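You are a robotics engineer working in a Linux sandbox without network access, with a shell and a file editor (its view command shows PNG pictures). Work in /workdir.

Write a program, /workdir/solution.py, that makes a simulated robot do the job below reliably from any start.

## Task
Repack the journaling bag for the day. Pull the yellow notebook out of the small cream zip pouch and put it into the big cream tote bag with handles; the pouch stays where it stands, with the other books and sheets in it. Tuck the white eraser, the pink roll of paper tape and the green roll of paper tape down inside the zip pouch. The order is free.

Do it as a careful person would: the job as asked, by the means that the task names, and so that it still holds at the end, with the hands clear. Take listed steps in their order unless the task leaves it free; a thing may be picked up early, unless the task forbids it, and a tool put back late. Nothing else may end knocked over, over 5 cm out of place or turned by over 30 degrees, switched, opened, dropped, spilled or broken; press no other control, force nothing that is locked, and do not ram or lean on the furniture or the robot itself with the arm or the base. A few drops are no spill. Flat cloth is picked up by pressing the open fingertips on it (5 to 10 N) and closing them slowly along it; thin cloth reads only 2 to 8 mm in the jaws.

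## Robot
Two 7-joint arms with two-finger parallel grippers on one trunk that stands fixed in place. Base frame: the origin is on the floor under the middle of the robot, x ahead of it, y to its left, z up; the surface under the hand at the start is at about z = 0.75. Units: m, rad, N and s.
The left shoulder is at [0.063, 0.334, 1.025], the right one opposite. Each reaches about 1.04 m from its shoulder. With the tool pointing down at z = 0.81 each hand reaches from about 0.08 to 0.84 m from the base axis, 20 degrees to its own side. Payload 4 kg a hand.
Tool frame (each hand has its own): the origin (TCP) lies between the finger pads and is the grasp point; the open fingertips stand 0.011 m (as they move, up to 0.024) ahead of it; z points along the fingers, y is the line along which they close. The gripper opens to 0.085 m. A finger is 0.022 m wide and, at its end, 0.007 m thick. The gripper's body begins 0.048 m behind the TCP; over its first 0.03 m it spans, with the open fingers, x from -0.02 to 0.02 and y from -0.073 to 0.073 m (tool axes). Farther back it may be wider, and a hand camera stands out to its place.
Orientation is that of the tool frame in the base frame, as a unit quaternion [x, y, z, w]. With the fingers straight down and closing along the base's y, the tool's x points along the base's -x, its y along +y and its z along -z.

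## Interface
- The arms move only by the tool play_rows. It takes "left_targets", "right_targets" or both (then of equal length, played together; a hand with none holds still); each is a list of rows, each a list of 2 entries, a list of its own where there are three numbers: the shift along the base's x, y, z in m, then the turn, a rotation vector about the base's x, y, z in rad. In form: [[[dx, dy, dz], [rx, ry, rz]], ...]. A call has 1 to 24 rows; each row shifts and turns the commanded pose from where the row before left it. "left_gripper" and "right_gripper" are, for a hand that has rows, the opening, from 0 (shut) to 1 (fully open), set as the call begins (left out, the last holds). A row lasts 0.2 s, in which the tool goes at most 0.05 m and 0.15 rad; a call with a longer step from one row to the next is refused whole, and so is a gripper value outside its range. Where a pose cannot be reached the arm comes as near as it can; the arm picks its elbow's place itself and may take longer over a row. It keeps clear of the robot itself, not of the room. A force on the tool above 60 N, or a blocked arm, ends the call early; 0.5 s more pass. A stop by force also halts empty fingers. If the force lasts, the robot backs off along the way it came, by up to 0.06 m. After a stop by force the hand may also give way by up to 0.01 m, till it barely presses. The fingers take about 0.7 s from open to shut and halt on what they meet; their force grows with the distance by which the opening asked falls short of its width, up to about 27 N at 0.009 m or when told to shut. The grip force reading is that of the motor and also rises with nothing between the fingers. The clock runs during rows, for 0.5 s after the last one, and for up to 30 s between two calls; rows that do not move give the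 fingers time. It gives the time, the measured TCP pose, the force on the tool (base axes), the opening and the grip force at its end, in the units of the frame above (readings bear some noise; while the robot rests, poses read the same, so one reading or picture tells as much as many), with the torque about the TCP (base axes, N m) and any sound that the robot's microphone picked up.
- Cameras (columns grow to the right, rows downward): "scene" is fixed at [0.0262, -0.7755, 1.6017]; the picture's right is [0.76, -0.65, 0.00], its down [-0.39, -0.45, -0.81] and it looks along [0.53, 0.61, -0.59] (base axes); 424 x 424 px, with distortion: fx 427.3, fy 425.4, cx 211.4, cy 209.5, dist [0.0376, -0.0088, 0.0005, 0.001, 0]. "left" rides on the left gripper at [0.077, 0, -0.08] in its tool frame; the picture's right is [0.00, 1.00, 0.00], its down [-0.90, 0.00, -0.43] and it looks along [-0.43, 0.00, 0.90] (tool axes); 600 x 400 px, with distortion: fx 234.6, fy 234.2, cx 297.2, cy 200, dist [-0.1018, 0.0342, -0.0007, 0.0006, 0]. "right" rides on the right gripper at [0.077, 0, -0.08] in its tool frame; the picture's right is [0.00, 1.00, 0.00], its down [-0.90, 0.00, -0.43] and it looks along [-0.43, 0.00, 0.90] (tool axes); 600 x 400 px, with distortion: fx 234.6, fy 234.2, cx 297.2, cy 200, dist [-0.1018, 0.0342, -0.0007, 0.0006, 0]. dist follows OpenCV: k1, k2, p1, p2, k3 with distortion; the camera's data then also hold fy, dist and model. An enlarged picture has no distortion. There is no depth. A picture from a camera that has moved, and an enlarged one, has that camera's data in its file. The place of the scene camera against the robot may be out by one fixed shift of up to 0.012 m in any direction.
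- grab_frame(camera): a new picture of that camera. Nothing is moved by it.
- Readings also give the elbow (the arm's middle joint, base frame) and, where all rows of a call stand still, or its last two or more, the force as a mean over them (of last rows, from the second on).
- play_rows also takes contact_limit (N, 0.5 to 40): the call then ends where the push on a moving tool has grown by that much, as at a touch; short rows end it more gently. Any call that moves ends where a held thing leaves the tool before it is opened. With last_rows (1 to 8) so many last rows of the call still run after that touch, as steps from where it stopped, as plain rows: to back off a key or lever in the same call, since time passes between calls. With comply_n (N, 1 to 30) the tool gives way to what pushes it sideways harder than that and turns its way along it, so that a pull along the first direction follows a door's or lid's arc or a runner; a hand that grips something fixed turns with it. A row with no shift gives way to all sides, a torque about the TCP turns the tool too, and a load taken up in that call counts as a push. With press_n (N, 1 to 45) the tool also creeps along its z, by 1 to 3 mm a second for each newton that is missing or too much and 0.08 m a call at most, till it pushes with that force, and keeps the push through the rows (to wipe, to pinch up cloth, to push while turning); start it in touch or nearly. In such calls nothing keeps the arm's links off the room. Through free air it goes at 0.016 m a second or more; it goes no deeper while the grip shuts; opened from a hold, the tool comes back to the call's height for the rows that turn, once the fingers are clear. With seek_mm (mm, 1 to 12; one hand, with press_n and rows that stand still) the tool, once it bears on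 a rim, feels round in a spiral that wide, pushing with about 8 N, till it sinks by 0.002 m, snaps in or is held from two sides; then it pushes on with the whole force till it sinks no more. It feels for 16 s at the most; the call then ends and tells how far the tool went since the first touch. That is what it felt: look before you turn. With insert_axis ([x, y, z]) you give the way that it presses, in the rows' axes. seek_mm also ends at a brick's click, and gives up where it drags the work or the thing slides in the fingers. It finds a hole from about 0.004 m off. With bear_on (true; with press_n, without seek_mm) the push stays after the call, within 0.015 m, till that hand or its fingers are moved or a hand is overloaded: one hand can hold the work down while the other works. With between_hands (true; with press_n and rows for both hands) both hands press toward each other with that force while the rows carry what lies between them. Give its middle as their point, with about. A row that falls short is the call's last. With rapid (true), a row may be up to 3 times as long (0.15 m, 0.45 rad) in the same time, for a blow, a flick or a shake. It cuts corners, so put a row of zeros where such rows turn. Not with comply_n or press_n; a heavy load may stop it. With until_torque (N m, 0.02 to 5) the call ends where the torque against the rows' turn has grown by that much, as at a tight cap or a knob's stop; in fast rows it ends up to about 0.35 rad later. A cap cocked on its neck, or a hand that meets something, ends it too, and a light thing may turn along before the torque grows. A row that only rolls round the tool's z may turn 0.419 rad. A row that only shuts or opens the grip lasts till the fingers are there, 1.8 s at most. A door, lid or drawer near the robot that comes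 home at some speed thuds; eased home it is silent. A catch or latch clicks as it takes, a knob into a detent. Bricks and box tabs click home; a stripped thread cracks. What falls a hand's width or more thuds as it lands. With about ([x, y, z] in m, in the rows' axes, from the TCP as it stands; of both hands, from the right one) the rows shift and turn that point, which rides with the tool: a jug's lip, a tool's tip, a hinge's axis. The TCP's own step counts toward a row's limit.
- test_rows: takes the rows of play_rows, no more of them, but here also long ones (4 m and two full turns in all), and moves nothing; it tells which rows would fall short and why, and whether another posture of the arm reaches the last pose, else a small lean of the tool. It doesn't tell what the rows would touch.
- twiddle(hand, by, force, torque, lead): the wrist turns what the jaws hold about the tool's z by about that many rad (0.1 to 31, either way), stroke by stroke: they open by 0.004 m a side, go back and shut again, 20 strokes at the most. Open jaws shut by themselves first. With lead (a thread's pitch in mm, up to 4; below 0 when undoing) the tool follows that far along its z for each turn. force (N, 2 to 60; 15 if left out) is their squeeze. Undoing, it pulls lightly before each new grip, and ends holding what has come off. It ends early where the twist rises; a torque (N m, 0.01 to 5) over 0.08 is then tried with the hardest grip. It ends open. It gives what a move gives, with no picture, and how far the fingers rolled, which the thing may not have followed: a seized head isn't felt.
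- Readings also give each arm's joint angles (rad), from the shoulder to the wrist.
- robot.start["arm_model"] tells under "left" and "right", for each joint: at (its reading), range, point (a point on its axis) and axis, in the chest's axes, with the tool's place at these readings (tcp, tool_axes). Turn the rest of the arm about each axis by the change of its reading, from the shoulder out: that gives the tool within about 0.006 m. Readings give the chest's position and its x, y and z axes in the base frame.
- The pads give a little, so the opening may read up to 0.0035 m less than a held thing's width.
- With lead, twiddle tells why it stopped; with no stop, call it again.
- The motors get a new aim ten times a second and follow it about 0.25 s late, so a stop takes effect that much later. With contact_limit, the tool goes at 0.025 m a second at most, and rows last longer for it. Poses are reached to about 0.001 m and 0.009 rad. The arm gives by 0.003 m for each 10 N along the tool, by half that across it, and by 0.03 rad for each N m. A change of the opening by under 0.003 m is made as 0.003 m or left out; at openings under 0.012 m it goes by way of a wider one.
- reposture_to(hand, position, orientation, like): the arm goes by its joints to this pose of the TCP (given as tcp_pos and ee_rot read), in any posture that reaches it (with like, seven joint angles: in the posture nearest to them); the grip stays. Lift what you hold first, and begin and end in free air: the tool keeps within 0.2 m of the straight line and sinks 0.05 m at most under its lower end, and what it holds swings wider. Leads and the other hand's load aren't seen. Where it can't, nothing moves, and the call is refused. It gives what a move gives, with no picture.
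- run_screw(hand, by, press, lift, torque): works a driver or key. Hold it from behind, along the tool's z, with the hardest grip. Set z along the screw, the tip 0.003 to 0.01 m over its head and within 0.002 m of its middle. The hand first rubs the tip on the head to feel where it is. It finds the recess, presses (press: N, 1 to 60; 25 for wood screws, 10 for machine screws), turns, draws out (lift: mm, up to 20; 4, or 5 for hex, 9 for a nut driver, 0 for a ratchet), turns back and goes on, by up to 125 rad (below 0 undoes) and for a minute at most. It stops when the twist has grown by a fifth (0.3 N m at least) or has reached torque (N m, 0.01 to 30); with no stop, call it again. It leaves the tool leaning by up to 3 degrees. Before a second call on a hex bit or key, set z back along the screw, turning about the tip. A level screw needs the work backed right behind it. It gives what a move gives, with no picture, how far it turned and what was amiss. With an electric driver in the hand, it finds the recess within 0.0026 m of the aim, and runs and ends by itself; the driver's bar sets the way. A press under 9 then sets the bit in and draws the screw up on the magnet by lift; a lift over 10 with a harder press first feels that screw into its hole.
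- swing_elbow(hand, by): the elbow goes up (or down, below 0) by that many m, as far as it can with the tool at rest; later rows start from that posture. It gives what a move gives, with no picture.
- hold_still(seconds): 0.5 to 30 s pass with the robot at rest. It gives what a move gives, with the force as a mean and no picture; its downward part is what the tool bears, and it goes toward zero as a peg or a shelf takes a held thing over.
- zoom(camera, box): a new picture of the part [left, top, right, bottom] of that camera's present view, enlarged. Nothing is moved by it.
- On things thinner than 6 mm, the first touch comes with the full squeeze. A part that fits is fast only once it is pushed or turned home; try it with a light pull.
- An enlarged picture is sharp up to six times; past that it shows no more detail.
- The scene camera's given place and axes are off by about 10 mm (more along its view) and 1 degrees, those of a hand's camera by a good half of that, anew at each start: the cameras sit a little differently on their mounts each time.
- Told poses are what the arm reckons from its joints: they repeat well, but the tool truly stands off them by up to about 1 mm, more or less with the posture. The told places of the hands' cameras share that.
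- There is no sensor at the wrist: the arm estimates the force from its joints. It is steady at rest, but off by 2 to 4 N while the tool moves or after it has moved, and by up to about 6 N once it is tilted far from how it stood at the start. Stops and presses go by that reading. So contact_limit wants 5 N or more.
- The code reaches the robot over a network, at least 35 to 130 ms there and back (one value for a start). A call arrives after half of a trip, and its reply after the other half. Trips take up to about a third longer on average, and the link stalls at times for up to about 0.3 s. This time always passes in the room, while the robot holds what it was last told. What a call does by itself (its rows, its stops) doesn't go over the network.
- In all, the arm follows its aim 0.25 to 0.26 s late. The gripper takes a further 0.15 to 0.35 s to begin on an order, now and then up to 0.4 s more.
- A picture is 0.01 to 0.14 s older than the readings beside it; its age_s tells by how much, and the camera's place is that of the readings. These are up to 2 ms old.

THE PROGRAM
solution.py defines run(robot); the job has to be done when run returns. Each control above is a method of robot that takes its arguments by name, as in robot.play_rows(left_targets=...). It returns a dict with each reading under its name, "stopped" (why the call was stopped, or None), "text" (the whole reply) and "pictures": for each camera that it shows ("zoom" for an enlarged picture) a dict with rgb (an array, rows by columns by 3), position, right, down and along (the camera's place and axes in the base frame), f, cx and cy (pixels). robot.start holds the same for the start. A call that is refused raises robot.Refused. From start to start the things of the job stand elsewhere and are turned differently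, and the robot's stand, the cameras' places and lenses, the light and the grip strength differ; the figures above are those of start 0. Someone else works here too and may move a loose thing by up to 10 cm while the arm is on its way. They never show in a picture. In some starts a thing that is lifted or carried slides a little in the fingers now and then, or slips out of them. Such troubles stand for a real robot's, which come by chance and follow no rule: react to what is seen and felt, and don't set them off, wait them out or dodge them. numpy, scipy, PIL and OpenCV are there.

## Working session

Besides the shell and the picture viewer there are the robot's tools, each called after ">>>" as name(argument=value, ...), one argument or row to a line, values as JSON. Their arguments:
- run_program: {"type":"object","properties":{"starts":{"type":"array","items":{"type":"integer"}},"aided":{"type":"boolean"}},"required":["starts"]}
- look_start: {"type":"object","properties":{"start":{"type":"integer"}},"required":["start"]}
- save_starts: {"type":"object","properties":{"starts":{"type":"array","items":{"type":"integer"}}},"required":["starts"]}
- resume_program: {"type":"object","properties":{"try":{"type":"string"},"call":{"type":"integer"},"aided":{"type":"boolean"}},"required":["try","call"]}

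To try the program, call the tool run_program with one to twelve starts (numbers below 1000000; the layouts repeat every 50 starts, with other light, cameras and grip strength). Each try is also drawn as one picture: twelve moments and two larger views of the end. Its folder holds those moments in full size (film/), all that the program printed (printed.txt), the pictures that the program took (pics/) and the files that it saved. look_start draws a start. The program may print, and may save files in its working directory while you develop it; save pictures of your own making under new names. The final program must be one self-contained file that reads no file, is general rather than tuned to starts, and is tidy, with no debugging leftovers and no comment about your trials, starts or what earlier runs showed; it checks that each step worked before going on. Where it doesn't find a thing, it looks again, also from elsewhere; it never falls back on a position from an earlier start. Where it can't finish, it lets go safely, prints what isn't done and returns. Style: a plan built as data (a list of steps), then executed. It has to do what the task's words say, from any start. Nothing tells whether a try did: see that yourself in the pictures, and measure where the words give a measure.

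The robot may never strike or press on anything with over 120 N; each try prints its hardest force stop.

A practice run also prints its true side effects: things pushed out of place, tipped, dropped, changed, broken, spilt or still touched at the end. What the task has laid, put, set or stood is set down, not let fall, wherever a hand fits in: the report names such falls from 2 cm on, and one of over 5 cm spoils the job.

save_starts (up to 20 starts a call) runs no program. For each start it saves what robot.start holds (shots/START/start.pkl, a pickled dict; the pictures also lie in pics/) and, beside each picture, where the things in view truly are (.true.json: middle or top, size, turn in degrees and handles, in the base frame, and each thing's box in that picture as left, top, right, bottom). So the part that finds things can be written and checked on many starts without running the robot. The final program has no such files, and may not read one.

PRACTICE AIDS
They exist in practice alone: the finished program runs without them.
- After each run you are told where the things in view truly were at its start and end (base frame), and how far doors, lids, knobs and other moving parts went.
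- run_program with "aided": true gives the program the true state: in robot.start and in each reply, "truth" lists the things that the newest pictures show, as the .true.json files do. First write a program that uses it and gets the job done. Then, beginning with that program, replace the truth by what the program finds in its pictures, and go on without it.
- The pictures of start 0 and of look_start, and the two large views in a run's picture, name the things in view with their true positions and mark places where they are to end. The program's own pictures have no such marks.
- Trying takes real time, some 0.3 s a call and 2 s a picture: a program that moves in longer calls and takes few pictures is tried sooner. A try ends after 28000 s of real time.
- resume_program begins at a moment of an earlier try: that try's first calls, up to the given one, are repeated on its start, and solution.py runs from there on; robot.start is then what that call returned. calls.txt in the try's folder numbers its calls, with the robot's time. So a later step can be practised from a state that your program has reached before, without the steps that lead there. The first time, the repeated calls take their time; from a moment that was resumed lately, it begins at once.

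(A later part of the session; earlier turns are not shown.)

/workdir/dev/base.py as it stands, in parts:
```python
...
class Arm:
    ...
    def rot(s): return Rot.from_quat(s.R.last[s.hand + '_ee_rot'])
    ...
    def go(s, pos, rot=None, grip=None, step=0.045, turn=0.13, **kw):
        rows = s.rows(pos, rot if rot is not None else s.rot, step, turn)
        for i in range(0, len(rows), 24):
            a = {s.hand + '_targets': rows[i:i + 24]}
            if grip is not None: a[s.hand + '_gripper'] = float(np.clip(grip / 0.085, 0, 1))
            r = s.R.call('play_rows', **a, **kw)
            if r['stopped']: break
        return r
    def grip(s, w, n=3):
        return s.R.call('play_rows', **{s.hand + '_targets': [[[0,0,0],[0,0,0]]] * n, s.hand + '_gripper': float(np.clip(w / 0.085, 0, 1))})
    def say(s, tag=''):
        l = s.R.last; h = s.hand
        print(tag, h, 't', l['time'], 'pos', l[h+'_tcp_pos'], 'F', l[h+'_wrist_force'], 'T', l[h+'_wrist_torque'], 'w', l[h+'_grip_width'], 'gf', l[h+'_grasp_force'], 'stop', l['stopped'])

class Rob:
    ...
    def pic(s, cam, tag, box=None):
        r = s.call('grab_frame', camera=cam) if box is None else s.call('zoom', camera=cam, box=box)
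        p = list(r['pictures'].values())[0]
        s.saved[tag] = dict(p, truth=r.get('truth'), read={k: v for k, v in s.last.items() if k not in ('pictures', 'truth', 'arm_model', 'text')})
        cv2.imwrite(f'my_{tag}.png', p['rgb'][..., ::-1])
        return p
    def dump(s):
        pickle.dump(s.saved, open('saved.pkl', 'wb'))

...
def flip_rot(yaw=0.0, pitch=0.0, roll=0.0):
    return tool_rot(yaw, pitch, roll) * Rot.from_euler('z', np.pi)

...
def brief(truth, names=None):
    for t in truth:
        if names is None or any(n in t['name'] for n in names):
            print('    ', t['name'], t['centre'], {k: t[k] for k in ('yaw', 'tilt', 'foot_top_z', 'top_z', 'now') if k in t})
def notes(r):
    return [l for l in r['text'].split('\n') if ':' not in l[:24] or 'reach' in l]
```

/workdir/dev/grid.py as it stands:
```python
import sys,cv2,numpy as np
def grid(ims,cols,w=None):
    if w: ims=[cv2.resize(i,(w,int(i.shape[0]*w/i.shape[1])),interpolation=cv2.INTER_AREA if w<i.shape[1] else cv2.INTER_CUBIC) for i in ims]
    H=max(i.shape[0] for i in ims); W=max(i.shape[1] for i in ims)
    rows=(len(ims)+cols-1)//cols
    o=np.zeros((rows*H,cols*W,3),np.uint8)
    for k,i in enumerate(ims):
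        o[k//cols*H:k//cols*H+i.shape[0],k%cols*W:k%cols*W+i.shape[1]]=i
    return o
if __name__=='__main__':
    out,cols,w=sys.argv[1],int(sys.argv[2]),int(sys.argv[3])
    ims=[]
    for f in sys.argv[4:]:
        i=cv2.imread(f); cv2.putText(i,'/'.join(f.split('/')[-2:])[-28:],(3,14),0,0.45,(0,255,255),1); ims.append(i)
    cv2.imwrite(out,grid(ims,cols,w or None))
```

View /workdir/v/a.png

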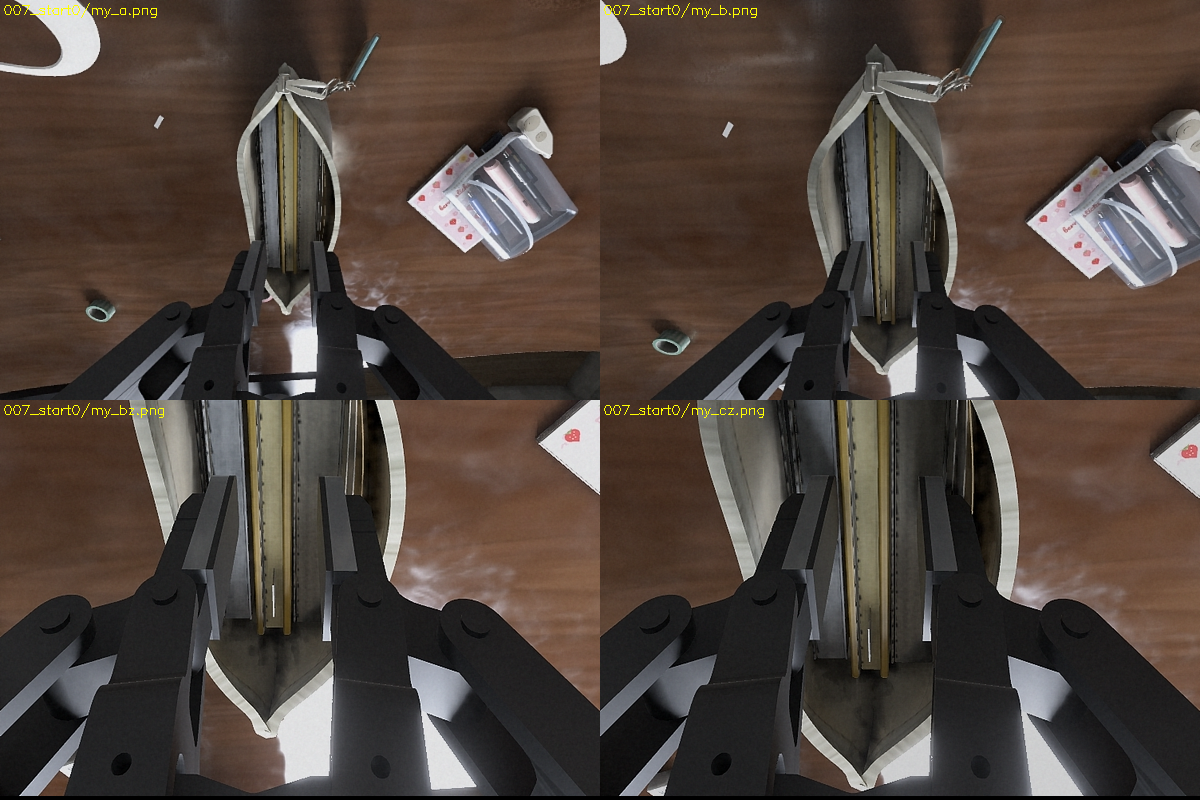

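View /workdir/runs/007_start0/film.png

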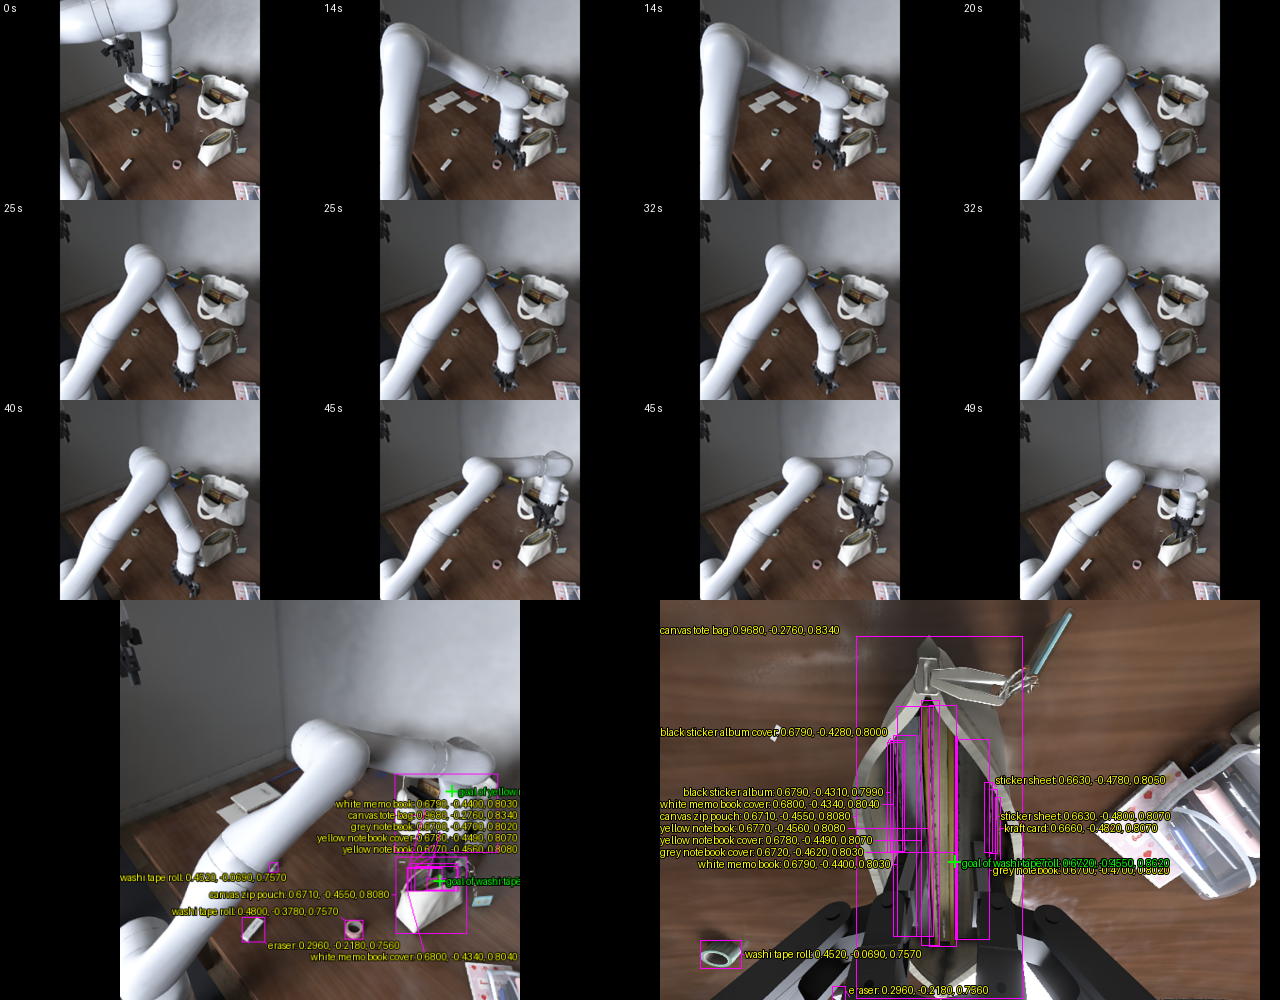

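```bash
cd /workdir; cat > dev/e4.py <<'E'
def run(robot):
    R = Rob(robot); A = R.right
    names = ['note', 'book', 'canvas', 'album']
    def look(tag):
        A.say(tag); p = R.pic('right', tag); brief(R.saved[tag]['truth'], names)
    yaw = np.radians(-7.6); rot = flip_rot(yaw, 0)
    u = np.array([np.cos(yaw), np.sin(yaw), 0])
    A.go(A.pos + [0, 0.0015, 0.0015], rot, step=0.002)
    A.grip(0, 5); look('a')
    p0 = A.pos
    A.go(p0 - 0.007 * u + [0, 0, 0.004], rot, step=0.002); A.say('shift')
    for h in [0.012, 0.022, 0.05, 0.09, 0.15]:
        A.go(p0 - 0.007 * u + [0, 0, h], rot, step=0.006); A.say('up')
        if h in (0.022, 0.09): look('b%d' % (h * 1000))
    look('c')
    R.pic('scene', 'sz', [270, 220, 400, 370])
    R.dump()
E
cat dev/base.py dev/e4.py > solution.py
```

```text
(no output)
```

>>> resume_program(
  try="runs/007_start0",
  call=30,
  aided=true,
)

```text
start 0: the program ran to its end; ended at 62 s after 13 calls; force stops 0; side effects: yellow notebook is still touched; yellow notebook cover is still touched; picture: runs/008_start0/film.png
truly, at the start (base frame, m): yellow notebook middle [0.677, -0.456, 0.808], turned 82.0 degrees; canvas tote bag middle [0.968, -0.276, 0.834]; eraser middle [0.296, -0.218, 0.756], turned -161.0 degrees; canvas zip pouch middle [0.671, -0.455, 0.808]; washi tape roll middle [0.48, -0.378, 0.757], turned 70.0 degrees; washi tape roll middle [0.452, -0.069, 0.757], turned -22.0 degrees
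truly, at the end (base frame, m): yellow notebook middle [0.671, -0.457, 0.957], turned 92.0 degrees; canvas tote bag middle [0.968, -0.276, 0.834]; eraser middle [0.296, -0.218, 0.756], turned -161.0 degrees; canvas zip pouch middle [0.671, -0.455, 0.808]; washi tape roll middle [0.48, -0.378, 0.757], turned 70.0 degrees; washi tape roll middle [0.452, -0.069, 0.757], turned -22.0 degrees; yellow notebook cover middle [0.672, -0.45, 0.956], turned to -0.0 degrees (shut 0.0, open 180.0); pouch zip slider middle [0.764, -0.465, 0.875], turned 168.0 degrees; zip pull middle [0.761, -0.476, 0.869], turned to 25.0 degrees (shut 0.0, open 25.0); key ring middle [0.76, -0.487, 0.854], turned to -28.1 degrees (shut 0.0, open 120.0); lobster clasp middle [0.761, -0.494, 0.832], turned to -17.4 degrees (shut 0.0, open 110.0); kraft card middle [0.666, -0.484, 0.807], its own corners [[0.621, -0.477, 0.751], [0.711, -0.489, 0.751], [0.711, -0.489, 0.863], [0.622, -0.477, 0.863]], 12% lying open; sticker sheet middle [0.663, -0.48, 0.807], its own corners [[0.605, -0.473, 0.751], [0.72, -0.489, 0.751], [0.72, -0.486, 0.862], [0.605, -0.47, 0.862]], 9% lying open; sticker sheet middle [0.663, -0.478, 0.805], its own corners [[0.602, -0.471, 0.751], [0.723, -0.487, 0.751], [0.723, -0.485, 0.859], [0.602, -0.469, 0.859]], 10% lying open; grey notebook cover middle [0.671, -0.462, 0.803], turned to 0.0 degrees (shut 0.0, open 180.0); white memo book cover middle [0.68, -0.434, 0.804], turned to -0.0 degrees (shut 0.0, open 180.0)
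truly, parts that move: grey notebook cover turns from 0 (shut) to 180 (open) degrees: -0 at the start, -0 to -0 on the way, 0 at the end; yellow notebook cover turns from 0 (shut) to 180 (open) degrees: 0 at the start, 0 to 0 on the way, -0 at the end; white memo book cover turns from 0 (shut) to 180 (open) degrees: -0 at the start, -0 to -0 on the way, -0 at the end; pink sticker book cover turns from 0 (shut) to 180 (open) degrees: -0 at the start, -0 to -0 on the way, -0 at the end; zip pull turns from 0 (shut) to 25 (open) degrees: -5.7 at the start, -5.7 to 25 on the way, 25 at the end; lobster clasp turns from 0 (shut) to 110 (open) degrees: -1.8 at the start, -17.4 to -1.8 on the way, -17.4 at the end; black sticker album cover turns from 0 (shut) to 180 (open) degrees: -0 at the start, -0 to -0 on the way, -0 at the end; key ring turns from 0 (shut) to 120 (open) degrees: 0.1 at the start, -29.8 to 0.1 on the way, -28.1 at the end
.2] T [0.22, 0.14, 0.17] w 0.0132 gf 26.8 stop None
up right t 54.7 pos [0.6696, -0.4541, 0.8914] F [-1.1, 0.4, -1.8] T [0.06, -0.22, 0.26] w 0.0132 gf 27.3 stop None
up right t 55.6 pos [0.6703, -0.4542, 0.9011] F [-0.1, 0.4, -2.1] T [0.24, -0.19, 0.29] w 0.0132 gf 27.1 stop None
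b22 right t 55.6 pos [0.6703, -0.4542, 0.9011] F [-0.1, 0.4, -2.1] T [0.24, -0.19, 0.29] w 0.0132 gf 27.1 stop None
     yellow notebook [0.671, -0.456, 0.83] {'yaw': 96.0, 'tilt': 90, 'foot_top_z': [0.773, 0.887]}
     canvas tote bag [0.968, -0.276, 0.834] {'top_z': 0.959}
     canvas zip pouch [0.671, -0.455, 0.808] {'top_z': 0.878}
     yellow notebook cover [0.672, -0.45, 0.829] {'now': -0.0}
     grey notebook cover [0.671, -0.462, 0.803] {'now': -0.0}
     white memo book [0.679, -0.441, 0.803] {'yaw': -99.0, 'tilt': 89, 'foot_top_z': [0.751, 0.855]}
     white memo book cover [0.68, -0.434, 0.804] {'now': -0.0}
     grey notebook [0.67, -0.471, 0.802] {'yaw': 82.0, 'tilt': 90, 'foot_top_z': [0.751, 0.854]}
up right t 57.2 pos [0.6703, -0.4544, 0.9289] F [0.1, -0.3, -2.3] T [0.14, -0.02, 0.11] w 0.0132 gf 26.6 stop None
up right t 59.2 pos [0.6691, -0.4543, 0.9699] F [-0.6, 0.0, -2.5] T [0.25, -0.11, 0.1] w 0.0132 gf 26.5 stop None
b90 right t 59.2 pos [0.6691, -0.4543, 0.9699] F [-0.6, 0.0, -2.5] T [0.25, -0.11, 0.1] w 0.0132 gf 26.5 stop None
     yellow notebook [0.67, -0.456, 0.899] {'yaw': -145.0, 'tilt': 90, 'foot_top_z': [0.841, 0.956]}
     canvas tote bag [0.968, -0.276, 0.834] {'top_z': 0.959}
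     canvas zip pouch [0.671, -0.455, 0.808] {'top_z': 0.878}
     yellow notebook cover [0.671, -0.449, 0.898] {'now': -0.0}
     grey notebook cover [0.671, -0.462, 0.803] {'now': -0.0}
     white memo book cover [0.68, -0.434, 0.804] {'now': -0.0}
     white memo book [0.679, -0.441, 0.803] {'yaw': -98.0, 'tilt': 89, 'foot_top_z': [0.751, 0.855]}
up right t 61.8 pos [0.6701, -0.4544, 1.0286] F [-0.1, 0.1, -2.0] T [0.07, -0.08, 0.16] w 0.0132 gf 27.0 stop None
c right t 61.8 pos [0.6701, -0.4544, 1.0286] F [-0.1, 0.1, -2.0] T [0.07, -0.08, 0.16] w 0.0132 gf 27.0 stop None
     yellow notebook [0.67, -0.457, 0.957] {'yaw': 88.0, 'tilt': 90, 'foot_top_z': [0.9, 1.014]}
     canvas tote bag [0.968, -0.276, 0.834] {'top_z': 0.959}
     canvas zip pouch [0.671, -0.455, 0.808] {'top_z': 0.878}
     yellow notebook cover [0.671, -0.45, 0.956] {'now': -0.0}
     grey notebook cover [0.671, -0.462, 0.803] {'now': 0.0}
     white memo book cover [0.68, -0.434, 0.804] {'now': -0.0}
```

```bash
cd /workdir; d=$(ls -d runs/* | tail -1); echo $d; cat $d/printed.txt | cut -c1-200; cat $d/calls.txt | tail -3; python3 dev/grid.py v/a.png 3 0 $d/my_*.png
```

```text
runs/008_start0
a right t 52.1 pos [0.6768, -0.4552, 0.8793] F [0.2, -0.2, -0.1] T [0.18, -0.01, 0.11] w 0.0132 gf 27.2 stop None
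     yellow notebook [0.677, -0.457, 0.808] {'yaw': -97.0, 'tilt': 90, 'foot_top_z': [0.751, 0.865]}
     canvas tote bag [0.968, -0.276, 0.834] {'top_z': 0.959}
     canvas zip pouch [0.671, -0.455, 0.808] {'top_z': 0.878}
     yellow notebook cover [0.678, -0.45, 0.807] {'now': -0.0}
     grey notebook cover [0.671, -0.462, 0.803] {'now': -0.0}
     white memo book [0.679, -0.44, 0.803] {'yaw': -94.0, 'tilt': 90, 'foot_top_z': [0.751, 0.855]}
     grey notebook [0.67, -0.47, 0.802] {'yaw': 83.0, 'tilt': 90, 'foot_top_z': [0.751, 0.854]}
     white memo book cover [0.68, -0.434, 0.804] {'now': -0.0}
     black sticker album [0.679, -0.431, 0.799] {'yaw': -98.0, 'tilt': 89, 'foot_top_z': [0.751, 0.847]}
     black sticker album cover [0.679, -0.428, 0.8] {'now': -0.0}
shift right t 53.7 pos [0.6695, -0.4542, 0.8838] F [0.9, -0.9, -2.2] T [0.22, 0.14, 0.17] w 0.0132 gf 26.8 stop None
up right t 54.7 pos [0.6696, -0.4541, 0.8914] F [-1.1, 0.4, -1.8] T [0.06, -0.22, 0.26] w 0.0132 gf 27.3 stop None
up right t 55.6 pos [0.6703, -0.4542, 0.9011] F [-0.1, 0.4, -2.1] T [0.24, -0.19, 0.29] w 0.0132 gf 27.1 stop None
b22 right t 55.6 pos [0.6703, -0.4542, 0.9011] F [-0.1, 0.4, -2.1] T [0.24, -0.19, 0.29] w 0.0132 gf 27.1 stop None
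     yellow notebook [0.671, -0.456, 0.83] {'yaw': 96.0, 'tilt': 90, 'foot_top_z': [0.773, 0.887]}
     canvas tote bag [0.968, -0.276, 0.834] {'top_z': 0.959}
     canvas zip pouch [0.671, -0.455, 0.808] {'top_z': 0.878}
     yellow notebook cover [0.672, -0.45, 0.829] {'now': -0.0}
     grey notebook cover [0.671, -0.462, 0.803] {'now': -0.0}
     white memo book [0.679, -0.441, 0.803] {'yaw': -99.0, 'tilt': 89, 'foot_top_z': [0.751, 0.855]}
     white memo book cover [0.68, -0.434, 0.804] {'now': -0.0}
     grey notebook [0.67, -0.471, 0.802] {'yaw': 82.0, 'tilt': 90, 'foot_top_z': [0.751, 0.854]}
up right t 57.2 pos [0.6703, -0.4544, 0.9289] F [0.1, -0.3, -2.3] T [0.14, -0.02, 0.11] w 0.0132 gf 26.6 stop None
up right t 59.2 pos [0.6691, -0.4543, 0.9699] F [-0.6, 0.0, -2.5] T [0.25, -0.11, 0.1] w 0.0132 gf 26.5 stop None
b90 right t 59.2 pos [0.6691, -0.4543, 0.9699] F [-0.6, 0.0, -2.5] T [0.25, -0.11, 0.1] w 0.0132 gf 26.5 stop None
     yellow notebook [0.67, -0.456, 0.899] {'yaw': -145.0, 'tilt': 90, 'foot_top_z': [0.841, 0.956]}
     canvas tote bag [0.968, -0.276, 0.834] {'top_z': 0.959}
     canvas zip pouch [0.671, -0.455, 0.808] {'top_z': 0.878}
     yellow notebook cover [0.671, -0.449, 0.898] {'now': -0.0}
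     grey notebook cover [0.671, -0.462, 0.803] {'now': -0.0}
     white memo book cover [0.68, -0.434, 0.804] {'now': -0.0}
     white memo book [0.679, -0.441, 0.803] {'yaw': -98.0, 'tilt': 89, 'foot_top_z': [0.751, 0.855]}
up right t 61.8 pos [0.6701, -0.4544, 1.0286] F [-0.1, 0.1, -2.0] T [0.07, -0.08, 0.16] w 0.0132 gf 27.0 stop None
c right t 61.8 pos [0.6701, -0.4544, 1.0286] F [-0.1, 0.1, -2.0] T [0.07, -0.08, 0.16] w 0.0132 gf 27.0 stop None
     yellow notebook [0.67, -0.457, 0.957] {'yaw': 88.0, 'tilt': 90, 'foot_top_z': [0.9, 1.014]}
     canvas tote bag [0.968, -0.276, 0.834] {'top_z': 0.959}
     canvas zip pouch [0.671, -0.455, 0.808] {'top_z': 0.878}
     yellow notebook cover [0.671, -0.45, 0.956] {'now': -0.0}
     grey notebook cover [0.671, -0.462, 0.803] {'now': 0.0}
     white memo book cover [0.68, -0.434, 0.804] {'now': -0.0}
41 61.8 s play_rows
42 61.9 s grab_frame
43 61.9 s zoom
```

View /workdir/v/a.png

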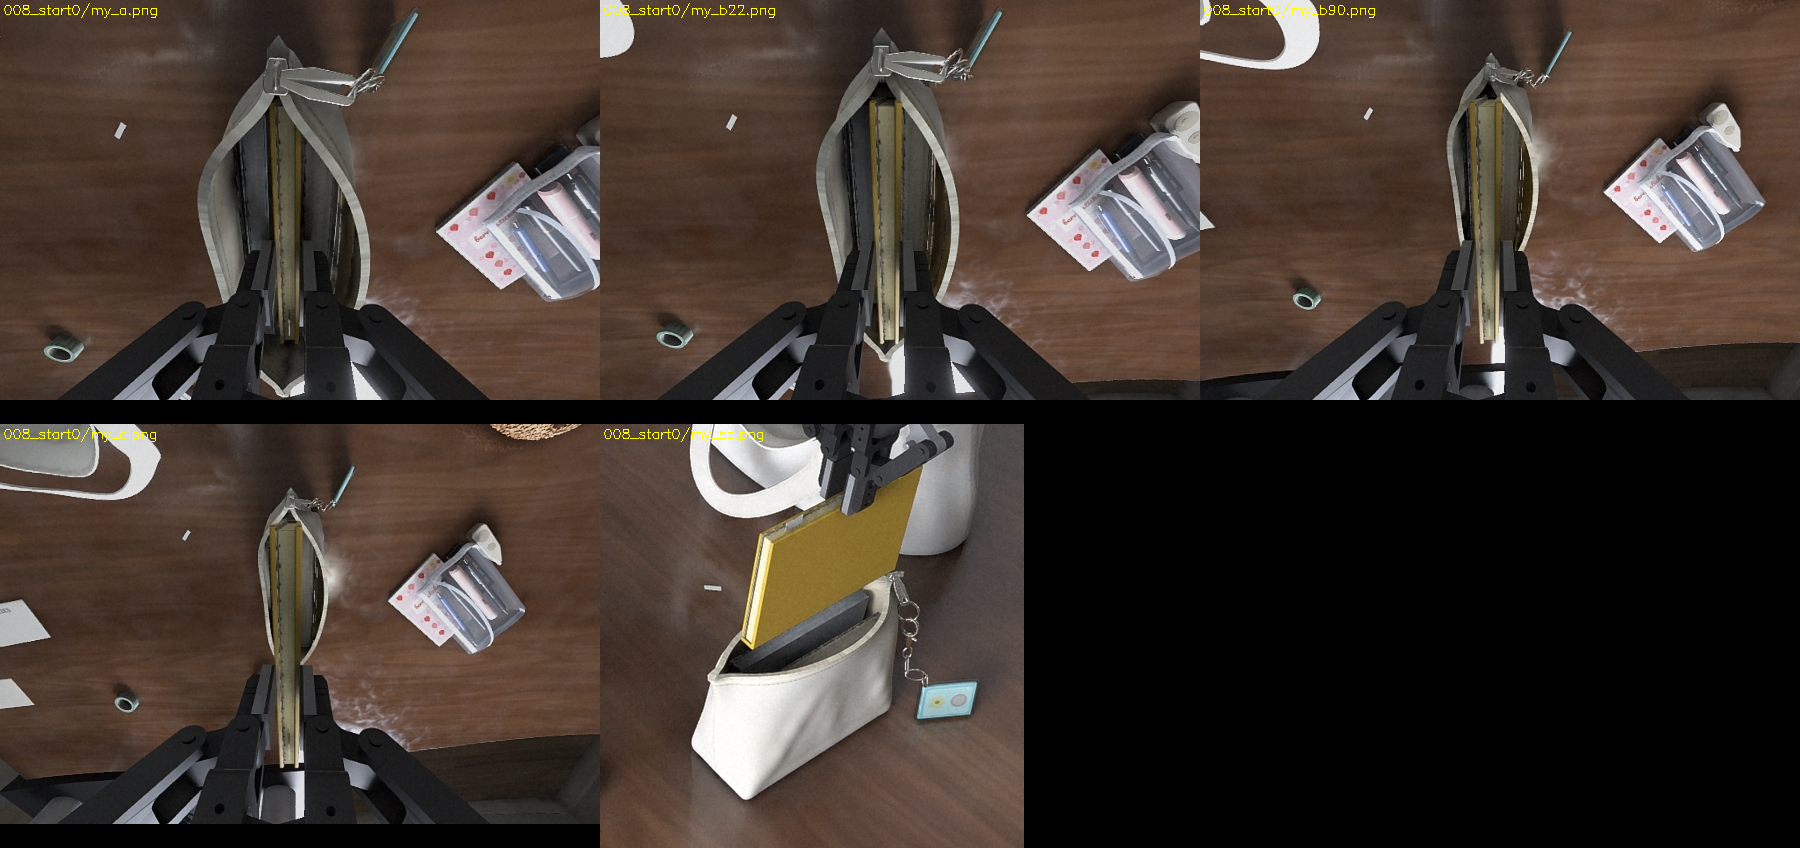

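```bash
cd /workdir; cat > dev/e5.py <<'E'
def run(robot):
    R = Rob(robot); A = R.right
    names = ['yellow', 'canvas tote', 'journal', 'planner']
    def look(tag):
        A.say(tag); print(R.last['right_joint angles']); p = R.pic('scene', tag, [270, 130, 410, 270]); brief(R.saved[tag]['truth'], names)
    def pose(al): return Rot.from_euler('y', -np.radians(al)) * flip_rot(np.radians(-90), 0)
    def at(edge, al): return np.array(edge) - pose(al).apply([0, 0, 0.128])
    y = -0.265
    A.go(A.pos + [0, 0, 0.05])
    A.go([0.68, -0.4, 1.08], pose(0), step=0.02, turn=0.1); A.say()
    r = A.go(at([0.912, y, 0.95], 30), pose(30), step=0.02, turn=0.1); print(notes(r)); look('a')
    r = A.go(at([0.912, y, 0.87], 27), pose(27), step=0.01); print(notes(r)); look('b')
    R.pic('right', 'bh')
    for z, x, al in [(0.855, 0.914, 26), (0.84, 0.916, 25), (0.825, 0.917, 24), (0.81, 0.918, 23), (0.795, 0.919, 22), (0.78, 0.92, 22)]:
        r = A.go(at([x, y, z], al), pose(al), step=0.004, contact_limit=15); print(notes(r)); look('c%d' % (z * 1000))
    R.pic('right', 'dh')
    R.dump()
E
cat dev/base.py dev/e5.py > solution.py
```

```text
(no output)
```

>>> resume_program(
  try="runs/008_start0",
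  call=43,
  aided=true,
)

```text
start 0: the program ran to its end; ended at 81 s after 20 calls; force stops 0; side effects: yellow notebook is still touched; yellow notebook cover is still touched; picture: runs/009_start0/film.png
truly, at the start (base frame, m): yellow notebook middle [0.677, -0.456, 0.808], turned 82.0 degrees; canvas tote bag middle [0.968, -0.276, 0.834]; eraser middle [0.296, -0.218, 0.756], turned -161.0 degrees; canvas zip pouch middle [0.671, -0.455, 0.808]; washi tape roll middle [0.48, -0.378, 0.757], turned 70.0 degrees; washi tape roll middle [0.452, -0.069, 0.757], turned -22.0 degrees
truly, at the end (base frame, m): yellow notebook middle [0.897, -0.266, 0.832], turned 180.0 degrees; canvas tote bag middle [0.965, -0.277, 0.836]; eraser middle [0.296, -0.218, 0.756], turned -161.0 degrees; canvas zip pouch middle [0.671, -0.455, 0.808]; washi tape roll middle [0.48, -0.378, 0.757], turned 70.0 degrees; washi tape roll middle [0.452, -0.069, 0.757], turned -22.0 degrees; yellow notebook cover middle [0.904, -0.266, 0.834], turned to -0.0 degrees (shut 0.0, open 180.0); flowered planner strap middle [0.962, -0.27, 0.878], turned to -0.0 degrees (shut 0.0, open 90.0); black journal cover middle [0.922, -0.246, 0.806], turned to 7.5 degrees (shut 0.0, open 180.0); flowered planner cover middle [0.958, -0.27, 0.821], turned to 0.0 degrees (shut 0.0, open 180.0); black journal middle [0.94, -0.246, 0.805], turned -45.0 degrees; flowered planner middle [0.976, -0.27, 0.819], turned -179.0 degrees; paper scrap middle [0.749, -0.304, 0.75], its own corners [[0.742, -0.3, 0.75], [0.752, -0.312, 0.75], [0.756, -0.308, 0.75], [0.746, -0.296, 0.75]], 100% lying open; zip pull middle [0.761, -0.476, 0.869], turned to 25.0 degrees (shut 0.0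, open 25.0); lobster clasp middle [0.761, -0.494, 0.832], turned to -17.4 degrees (shut 0.0, open 110.0); white memo book cover middle [0.68, -0.434, 0.804], turned to -0.0 degrees (shut 0.0, open 180.0)
truly, parts that move: yellow notebook cover turns from 0 (shut) to 180 (open) degrees: 0 at the start, 0 to 0 on the way, -0 at the end; grey notebook cover turns from 0 (shut) to 180 (open) degrees: -0 at the start, -0 to -0 on the way, 0 at the end; white memo book cover turns from 0 (shut) to 180 (open) degrees: -0 at the start, -0 to -0 on the way, -0 at the end; black sticker album cover turns from 0 (shut) to 180 (open) degrees: -0 at the start, -0 to -0 on the way, -0 at the end; zip pull turns from 0 (shut) to 25 (open) degrees: -5.6 at the start, -5.6 to 25 on the way, 25 at the end; key ring turns from 0 (shut) to 120 (open) degrees: 0.1 at the start, -29.8 to 0.1 on the way, -28.1 at the end; lobster clasp turns from 0 (shut) to 110 (open) degrees: -17.4 at the start, -17.4 to -17.4 on the way, -17.4 at the end; flowered planner strap turns from 0 (shut) to 90 (open) degrees: -0 at the start, -0 to -0 on the way, -0 at the end
1.571, -4.887]"]
c810 right t 77.4 pos [0.8678, -0.2659, 0.9282] F [-0.8, -0.4, 0.1] T [0.09, -0.16, 0.2] w 0.0136 gf 26.7 stop None
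[0.143, 1.105, 0.257, 0.471, -0.22, 1.18, -1.599]
     yellow notebook [0.894, -0.266, 0.862] {'yaw': -180.0, 'tilt': 67, 'foot_top_z': [0.808, 0.917]}
     canvas tote bag [0.967, -0.276, 0.835] {'top_z': 0.959}
     yellow notebook cover [0.901, -0.266, 0.864] {'now': -0.0}
     flowered planner strap [0.962, -0.27, 0.878] {'now': -0.0}
     black journal cover [0.924, -0.245, 0.807] {'now': 1.7}
     flowered planner cover [0.958, -0.27, 0.821] {'now': 0.0}
     black journal [0.935, -0.245, 0.805] {'yaw': 178.0, 'tilt': 90, 'foot_top_z': [0.751, 0.859]}
     flowered planner [0.976, -0.27, 0.819] {'yaw': 179.0, 'tilt': 90, 'foot_top_z': [0.751, 0.886]}
["right joints allow a turn about the tool's z of: [1.396, -4.712]"]
c795 right t 78.9 pos [0.8709, -0.2648, 0.9141] F [-0.4, -0.7, 1.2] T [0.21, -0.02, 0.17] w 0.0136 gf 26.9 stop None
[0.141, 1.145, 0.26, 0.424, -0.218, 1.201, -1.614]
     yellow notebook [0.896, -0.266, 0.847] {'yaw': 179.0, 'tilt': 68, 'foot_top_z': [0.792, 0.902]}
     canvas tote bag [0.968, -0.275, 0.835] {'top_z': 0.959}
     yellow notebook cover [0.903, -0.266, 0.849] {'now': -0.0}
     flowered planner strap [0.962, -0.27, 0.878] {'now': -0.0}
     black journal cover [0.925, -0.245, 0.807] {'now': 1.7}
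     flowered planner cover [0.958, -0.27, 0.821] {'now': 0.0}
     black journal [0.936, -0.245, 0.805] {'yaw': 176.0, 'tilt': 90, 'foot_top_z': [0.751, 0.859]}
     flowered planner [0.976, -0.27, 0.819] {'yaw': 179.0, 'tilt': 90, 'foot_top_z': [0.751, 0.886]}
["right joints allow a turn about the tool's z of: [1.571, -4.712]"]
c780 right t 81.0 pos [0.872, -0.2647, 0.8988] F [-0.2, -0.1, -1.2] T [0.04, -0.17, -0.03] w 0.0136 gf 26.7 stop None
[0.14, 1.162, 0.257, 0.431, -0.22, 1.183, -1.602]
     yellow notebook [0.897, -0.266, 0.832] {'yaw': 180.0, 'tilt': 69, 'foot_top_z': [0.777, 0.887]}
     canvas tote bag [0.965, -0.277, 0.836] {'top_z': 0.963}
     yellow notebook cover [0.904, -0.266, 0.834] {'now': -0.0}
     flowered planner strap [0.962, -0.27, 0.878] {'now': -0.0}
     black journal cover [0.922, -0.246, 0.806] {'now': 7.5}
     flowered planner cover [0.958, -0.27, 0.821] {'now': 0.0}
     black journal [0.94, -0.246, 0.805] {'yaw': -81.0, 'tilt': 90, 'foot_top_z': [0.751, 0.859]}
     flowered planner [0.976, -0.27, 0.819] {'yaw': -179.0, 'tilt': 90, 'foot_top_z': [0.751, 0.886]}
```

```bash
cd /workdir; d=$(ls -d runs/* | tail -1); echo $d; cat $d/printed.txt | grep -v "cover\|strap" | cut -c1-200; cat $d/calls.txt | tail -3; python3 dev/grid.py v/a.png 4 424 $d/my_*.png
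```

```text
runs/009_start0
 right t 66.4 pos [0.6809, -0.3988, 1.0801] F [-1.0, -1.3, -1.2] T [0.3, -0.36, 0.04] w 0.0136 gf 27.1 stop None
["right joints allow a turn about the tool's z of: [1.571, -4.887]"]
a right t 69.2 pos [0.8473, -0.2644, 1.0616] F [-0.3, 0.1, -2.1] T [0.11, -0.31, 0.12] w 0.0136 gf 26.5 stop None
[0.176, 0.881, 0.276, 0.574, -0.195, 1.18, -1.606]
     yellow notebook [0.882, -0.266, 0.999] {'yaw': 179.0, 'tilt': 60, 'foot_top_z': [0.947, 1.051]}
     canvas tote bag [0.968, -0.276, 0.834] {'top_z': 0.959}
     black journal [0.935, -0.245, 0.805] {'yaw': -80.0, 'tilt': 90, 'foot_top_z': [0.751, 0.859]}
     flowered planner [0.976, -0.27, 0.819] {'yaw': 179.0, 'tilt': 90, 'foot_top_z': [0.751, 0.886]}
["right joints allow a turn about the tool's z of: [1.571, -4.887]"]
b right t 71.4 pos [0.8538, -0.2657, 0.9841] F [0.0, -0.3, -1.9] T [0.18, -0.21, 0.19] w 0.0136 gf 26.5 stop None
[0.175, 0.944, 0.262, 0.675, -0.206, 1.061, -1.583]
     yellow notebook [0.885, -0.266, 0.92] {'yaw': 180.0, 'tilt': 63, 'foot_top_z': [0.867, 0.973]}
     canvas tote bag [0.968, -0.276, 0.834] {'top_z': 0.959}
     black journal [0.936, -0.245, 0.805] {'yaw': -7.0, 'tilt': 90, 'foot_top_z': [0.751, 0.859]}
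     flowered planner [0.976, -0.27, 0.819] {'yaw': 179.0, 'tilt': 90, 'foot_top_z': [0.751, 0.886]}
["right joints allow a turn about the tool's z of: [1.571, -4.887]"]
c855 right t 73.2 pos [0.8586, -0.2648, 0.9698] F [-0.4, 0.6, -1.6] T [0.05, -0.25, -0.02] w 0.0136 gf 26.6 stop None
[0.164, 0.991, 0.258, 0.609, -0.211, 1.105, -1.588]
     yellow notebook [0.888, -0.266, 0.905] {'yaw': -180.0, 'tilt': 64, 'foot_top_z': [0.851, 0.959]}
     canvas tote bag [0.968, -0.276, 0.834] {'top_z': 0.959}
     black journal [0.936, -0.245, 0.805] {'yaw': -8.0, 'tilt': 90, 'foot_top_z': [0.751, 0.859]}
     flowered planner [0.976, -0.27, 0.819] {'yaw': 179.0, 'tilt': 90, 'foot_top_z': [0.751, 0.886]}
["right joints allow a turn about the tool's z of: [1.571, -4.887]"]
c840 right t 74.6 pos [0.8612, -0.2651, 0.9554] F [1.2, -0.1, -0.7] T [0.2, 0.04, 0.02] w 0.0136 gf 26.9 stop None
[0.161, 1.021, 0.258, 0.583, -0.213, 1.117, -1.592]
     yellow notebook [0.89, -0.266, 0.89] {'yaw': 180.0, 'tilt': 65, 'foot_top_z': [0.836, 0.944]}
     canvas tote bag [0.967, -0.276, 0.834] {'top_z': 0.959}
     black journal [0.935, -0.245, 0.805] {'yaw': -179.0, 'tilt': 90, 'foot_top_z': [0.751, 0.859]}
     flowered planner [0.976, -0.27, 0.819] {'yaw': 179.0, 'tilt': 90, 'foot_top_z': [0.751, 0.886]}
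["right joints allow a turn about the tool's z of: [1.571, -4.887]"]
c825 right t 76.0 pos [0.8646, -0.2652, 0.9419] F [-0.1, -1.1, 0.5] T [0.2, 0.04, 0.14] w 0.0136 gf 26.3 stop None
[0.155, 1.056, 0.258, 0.546, -0.215, 1.131, -1.593]
     yellow notebook [0.893, -0.266, 0.876] {'yaw': 180.0, 'tilt': 66, 'foot_top_z': [0.822, 0.931]}
     canvas tote bag [0.967, -0.276, 0.835] {'top_z': 0.959}
     black journal [0.935, -0.245, 0.805] {'yaw': -169.0, 'tilt': 90, 'foot_top_z': [0.751, 0.859]}
     flowered planner [0.976, -0.27, 0.819] {'yaw': 179.0, 'tilt': 90, 'foot_top_z': [0.751, 0.886]}
["right joints allow a turn about the tool's z of: [1.571, -4.887]"]
c810 right t 77.4 pos [0.8678, -0.2659, 0.9282] F [-0.8, -0.4, 0.1] T [0.09, -0.16, 0.2] w 0.0136 gf 26.7 stop None
[0.143, 1.105, 0.257, 0.471, -0.22, 1.18, -1.599]
     yellow notebook [0.894, -0.266, 0.862] {'yaw': -180.0, 'tilt': 67, 'foot_top_z': [0.808, 0.917]}
     canvas tote bag [0.967, -0.276, 0.835] {'top_z': 0.959}
     black journal [0.935, -0.245, 0.805] {'yaw': 178.0, 'tilt': 90, 'foot_top_z': [0.751, 0.859]}
     flowered planner [0.976, -0.27, 0.819] {'yaw': 179.0, 'tilt': 90, 'foot_top_z': [0.751, 0.886]}
["right joints allow a turn about the tool's z of: [1.396, -4.712]"]
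c795 right t 78.9 pos [0.8709, -0.2648, 0.9141] F [-0.4, -0.7, 1.2] T [0.21, -0.02, 0.17] w 0.0136 gf 26.9 stop None
[0.141, 1.145, 0.26, 0.424, -0.218, 1.201, -1.614]
     yellow notebook [0.896, -0.266, 0.847] {'yaw': 179.0, 'tilt': 68, 'foot_top_z': [0.792, 0.902]}
     canvas tote bag [0.968, -0.275, 0.835] {'top_z': 0.959}
     black journal [0.936, -0.245, 0.805] {'yaw': 176.0, 'tilt': 90, 'foot_top_z': [0.751, 0.859]}
     flowered planner [0.976, -0.27, 0.819] {'yaw': 179.0, 'tilt': 90, 'foot_top_z': [0.751, 0.886]}
["right joints allow a turn about the tool's z of: [1.571, -4.712]"]
c780 right t 81.0 pos [0.872, -0.2647, 0.8988] F [-0.2, -0.1, -1.2] T [0.04, -0.17, -0.03] w 0.0136 gf 26.7 stop None
[0.14, 1.162, 0.257, 0.431, -0.22, 1.183, -1.602]
     yellow notebook [0.897, -0.266, 0.832] {'yaw': 180.0, 'tilt': 69, 'foot_top_z': [0.777, 0.887]}
     canvas tote bag [0.965, -0.277, 0.836] {'top_z': 0.963}
     black journal [0.94, -0.246, 0.805] {'yaw': -81.0, 'tilt': 90, 'foot_top_z': [0.751, 0.859]}
     flowered planner [0.976, -0.27, 0.819] {'yaw': -179.0, 'tilt': 90, 'foot_top_z': [0.751, 0.886]}
61 81.0 s play_rows
62 81.1 s zoom
63 81.1 s grab_frame
```

View /workdir/v/a.png

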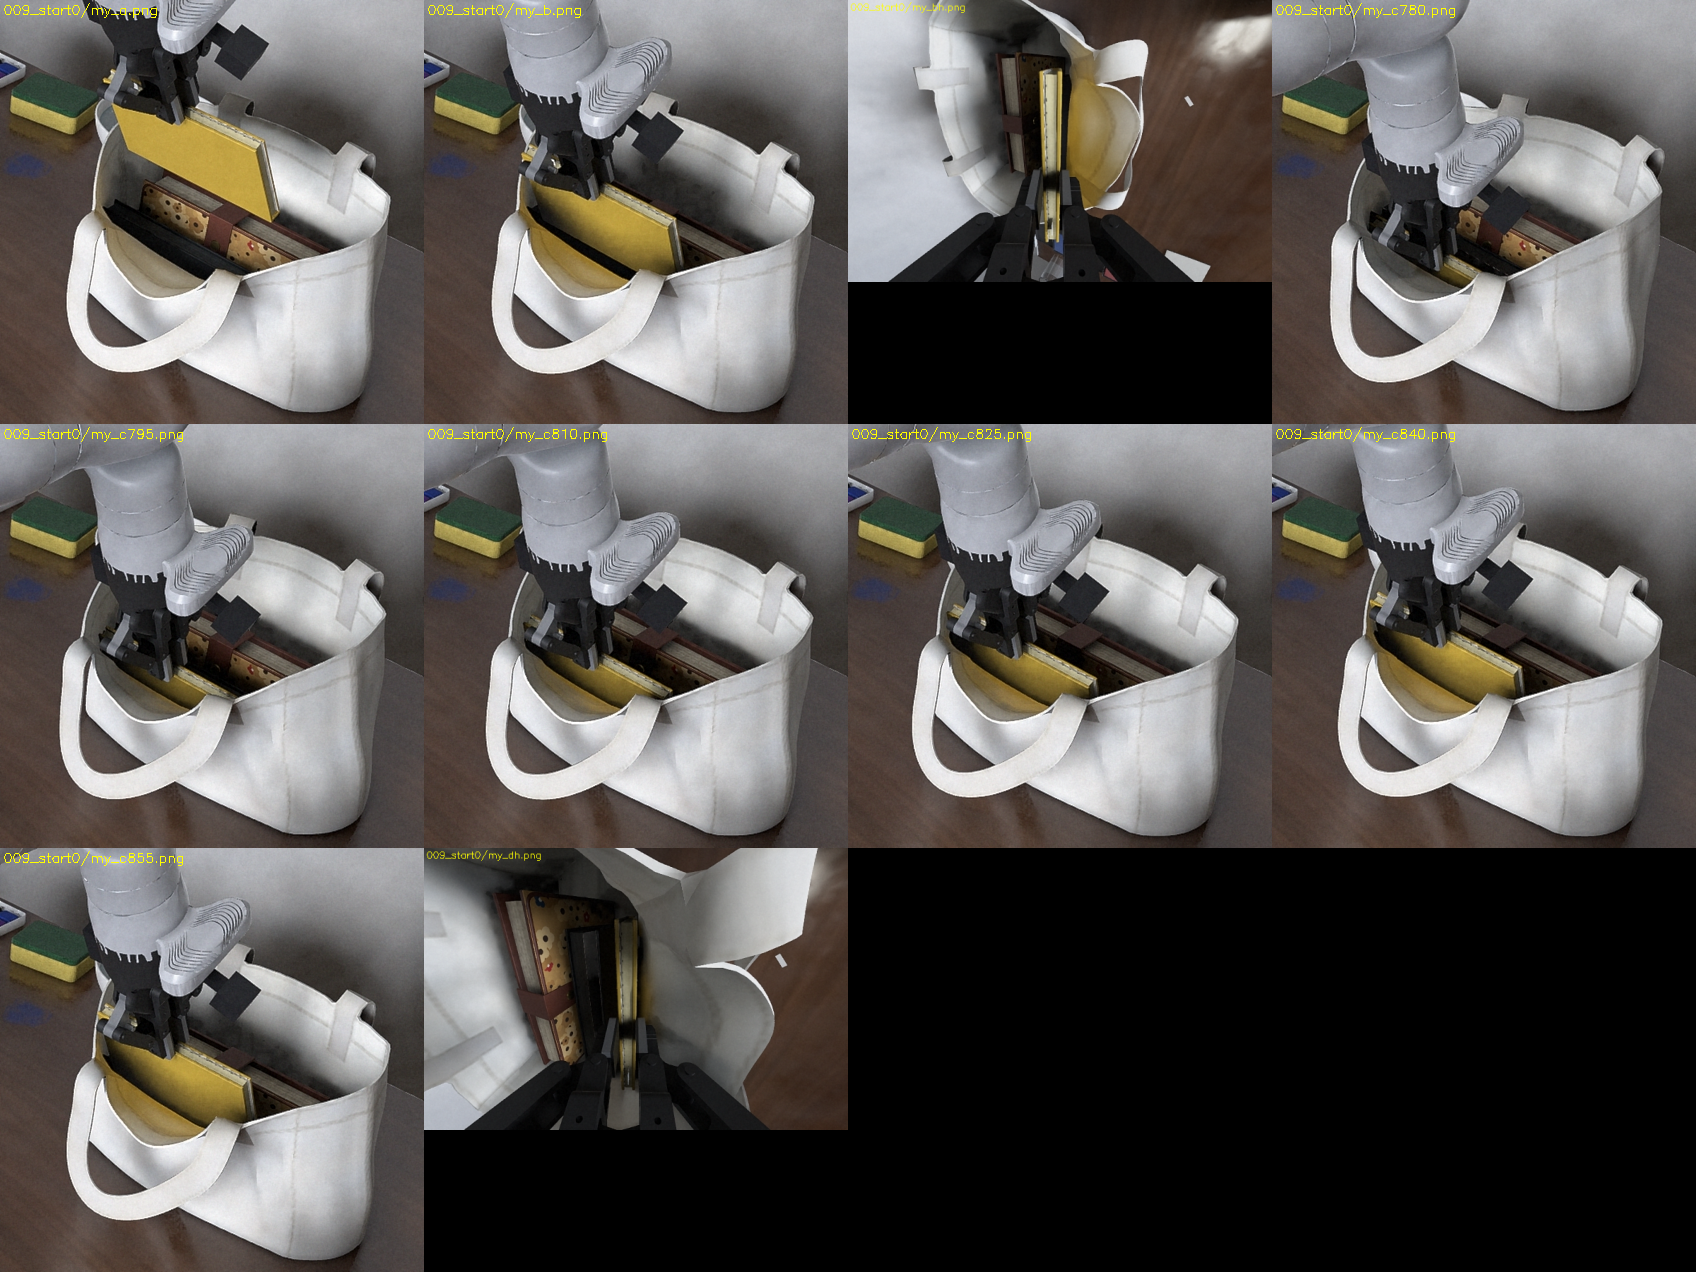

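```bash
cd /workdir/dev; cat > t4.py <<'E'
from base import *
# wrist-centre reach: minimal lean of the notebook for each tote place
L=0.309
for tx,ty in [(0.968,-0.276),(0.968,-0.176),(0.968,-0.076),(0.968,-0.026),(0.968,0.024),(0.968,0.074),(0.968,0.124),(0.968,0.324),(0.968,0.424),(1.018,0.024),(1.018,0.174)]:
    o=f'{tx} {ty}: '
    for sy in (-0.335,0.335):
        S=np.array([0.063,sy,1.025]); o+=' | '+('R' if sy<0 else 'L')
        y=ty+0.011
        sg=np.sign(y-sy)
        px,py=tx-0.291,ty-0.18
        pp=next((t for t in range(0,60) if np.linalg.norm(np.array([px,py,1.03])-L*np.array([np.sin(np.radians(t))*0.99,-0.13*np.sin(np.radians(t)),-np.cos(np.radians(t))])-S)<0.725),99)
        o+=f' pouchpitch {pp:2d} '
        for th,ps in [(0,0),(15,0),(25,0),(35,0),(25,8)]:
            for al in range(0,90):
                a=np.radians(al); t=np.radians(th)
                Rz=Rot.from_euler('z',np.radians(ps)*sg)
                dn=Rz.apply([np.sin(a),0,-np.cos(a)]); side=Rz.apply([0,sg,0])
                tcp=np.array([tx-0.05,y,0.765])-0.128*dn
                w=tcp-L*(dn*np.cos(t)+side*np.sin(t))
                if np.linalg.norm(w-S)<0.728: break
            o+=f' {al:2d}'
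    print(o)
E
python3 t4.py
```

```text
0.968 -0.276:  | R pouchpitch  0  20 20 21 22 24 | L pouchpitch 99  89 55 48 44 46
0.968 -0.176:  | R pouchpitch  0  22 21 20 21 23 | L pouchpitch 99  49 39 35 33 36
0.968 -0.076:  | R pouchpitch  0  27 23 22 22 24 | L pouchpitch 45  36 30 28 26 29
0.968 -0.026:  | R pouchpitch  0  30 25 24 23 26 | L pouchpitch 36  32 27 25 24 27
0.968 0.024:  | R pouchpitch  0  33 28 26 25 28 | L pouchpitch 28  28 24 23 23 25
0.968 0.074:  | R pouchpitch  1  38 32 29 28 30 | L pouchpitch 21  26 23 22 22 24
0.968 0.124:  | R pouchpitch  5  44 36 33 31 33 | L pouchpitch 15  23 21 21 21 23
0.968 0.324:  | R pouchpitch 33  89 89 68 58 58 | L pouchpitch  0  20 20 20 21 20
0.968 0.424:  | R pouchpitch 99  89 89 89 89 89 | L pouchpitch  0  21 20 20 22 23
1.018 0.024:  | R pouchpitch  7  41 35 34 33 35 | L pouchpitch 35  35 31 30 31 32
1.018 0.174:  | R pouchpitch 19  68 50 46 44 46 | L pouchpitch 18  28 27 27 29 30
```

```bash
cd /workdir; cat > dev/e6.py <<'E'
def run(robot):
    R = Rob(robot); A = R.right
    names = ['yellow', 'canvas tote', 'journal', 'planner']
    def look(tag):
        A.say(tag); p = R.pic('scene', tag, [270, 130, 410, 270]); brief(R.saved[tag]['truth'], names)
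    def pose(al): return Rot.from_euler('y', -np.radians(al)) * flip_rot(np.radians(-90), 0)
    def at(edge, al): return np.array(edge) - pose(al).apply([0, 0, 0.128])
    y = -0.265
    for z, x, al in [(0.768, 0.919, 22)]:
        r = A.go(at([x, y, z], al), pose(al), step=0.004, contact_limit=15); look('c%d' % (z * 1000))
    A.grip(0.02); look('d')
    A.grip(0.03); look('e')
    A.go(A.pos - A.rot.apply([0, 0, 0.03]), step=0.006); look('f')
    A.go(A.pos + [-0.05, 0, 0.15], step=0.02); look('g')
    R.pic('right', 'h')
    A.go([0.83, y, 1.08], flip_rot(0, 0.7)); R.pic('right', 'i', [150, 100, 450, 300]); brief(R.saved['i']['truth'], names)
    A.go([0.67, -0.455, 1.0], flip_rot(0, 0.2)); R.pic('right', 'j', [150, 100, 450, 300]); brief(R.saved['j']['truth'], ['book', 'album', 'pouch'])
    R.dump()
E
cat dev/base.py dev/e6.py > solution.py
```

```text
(no output)
```

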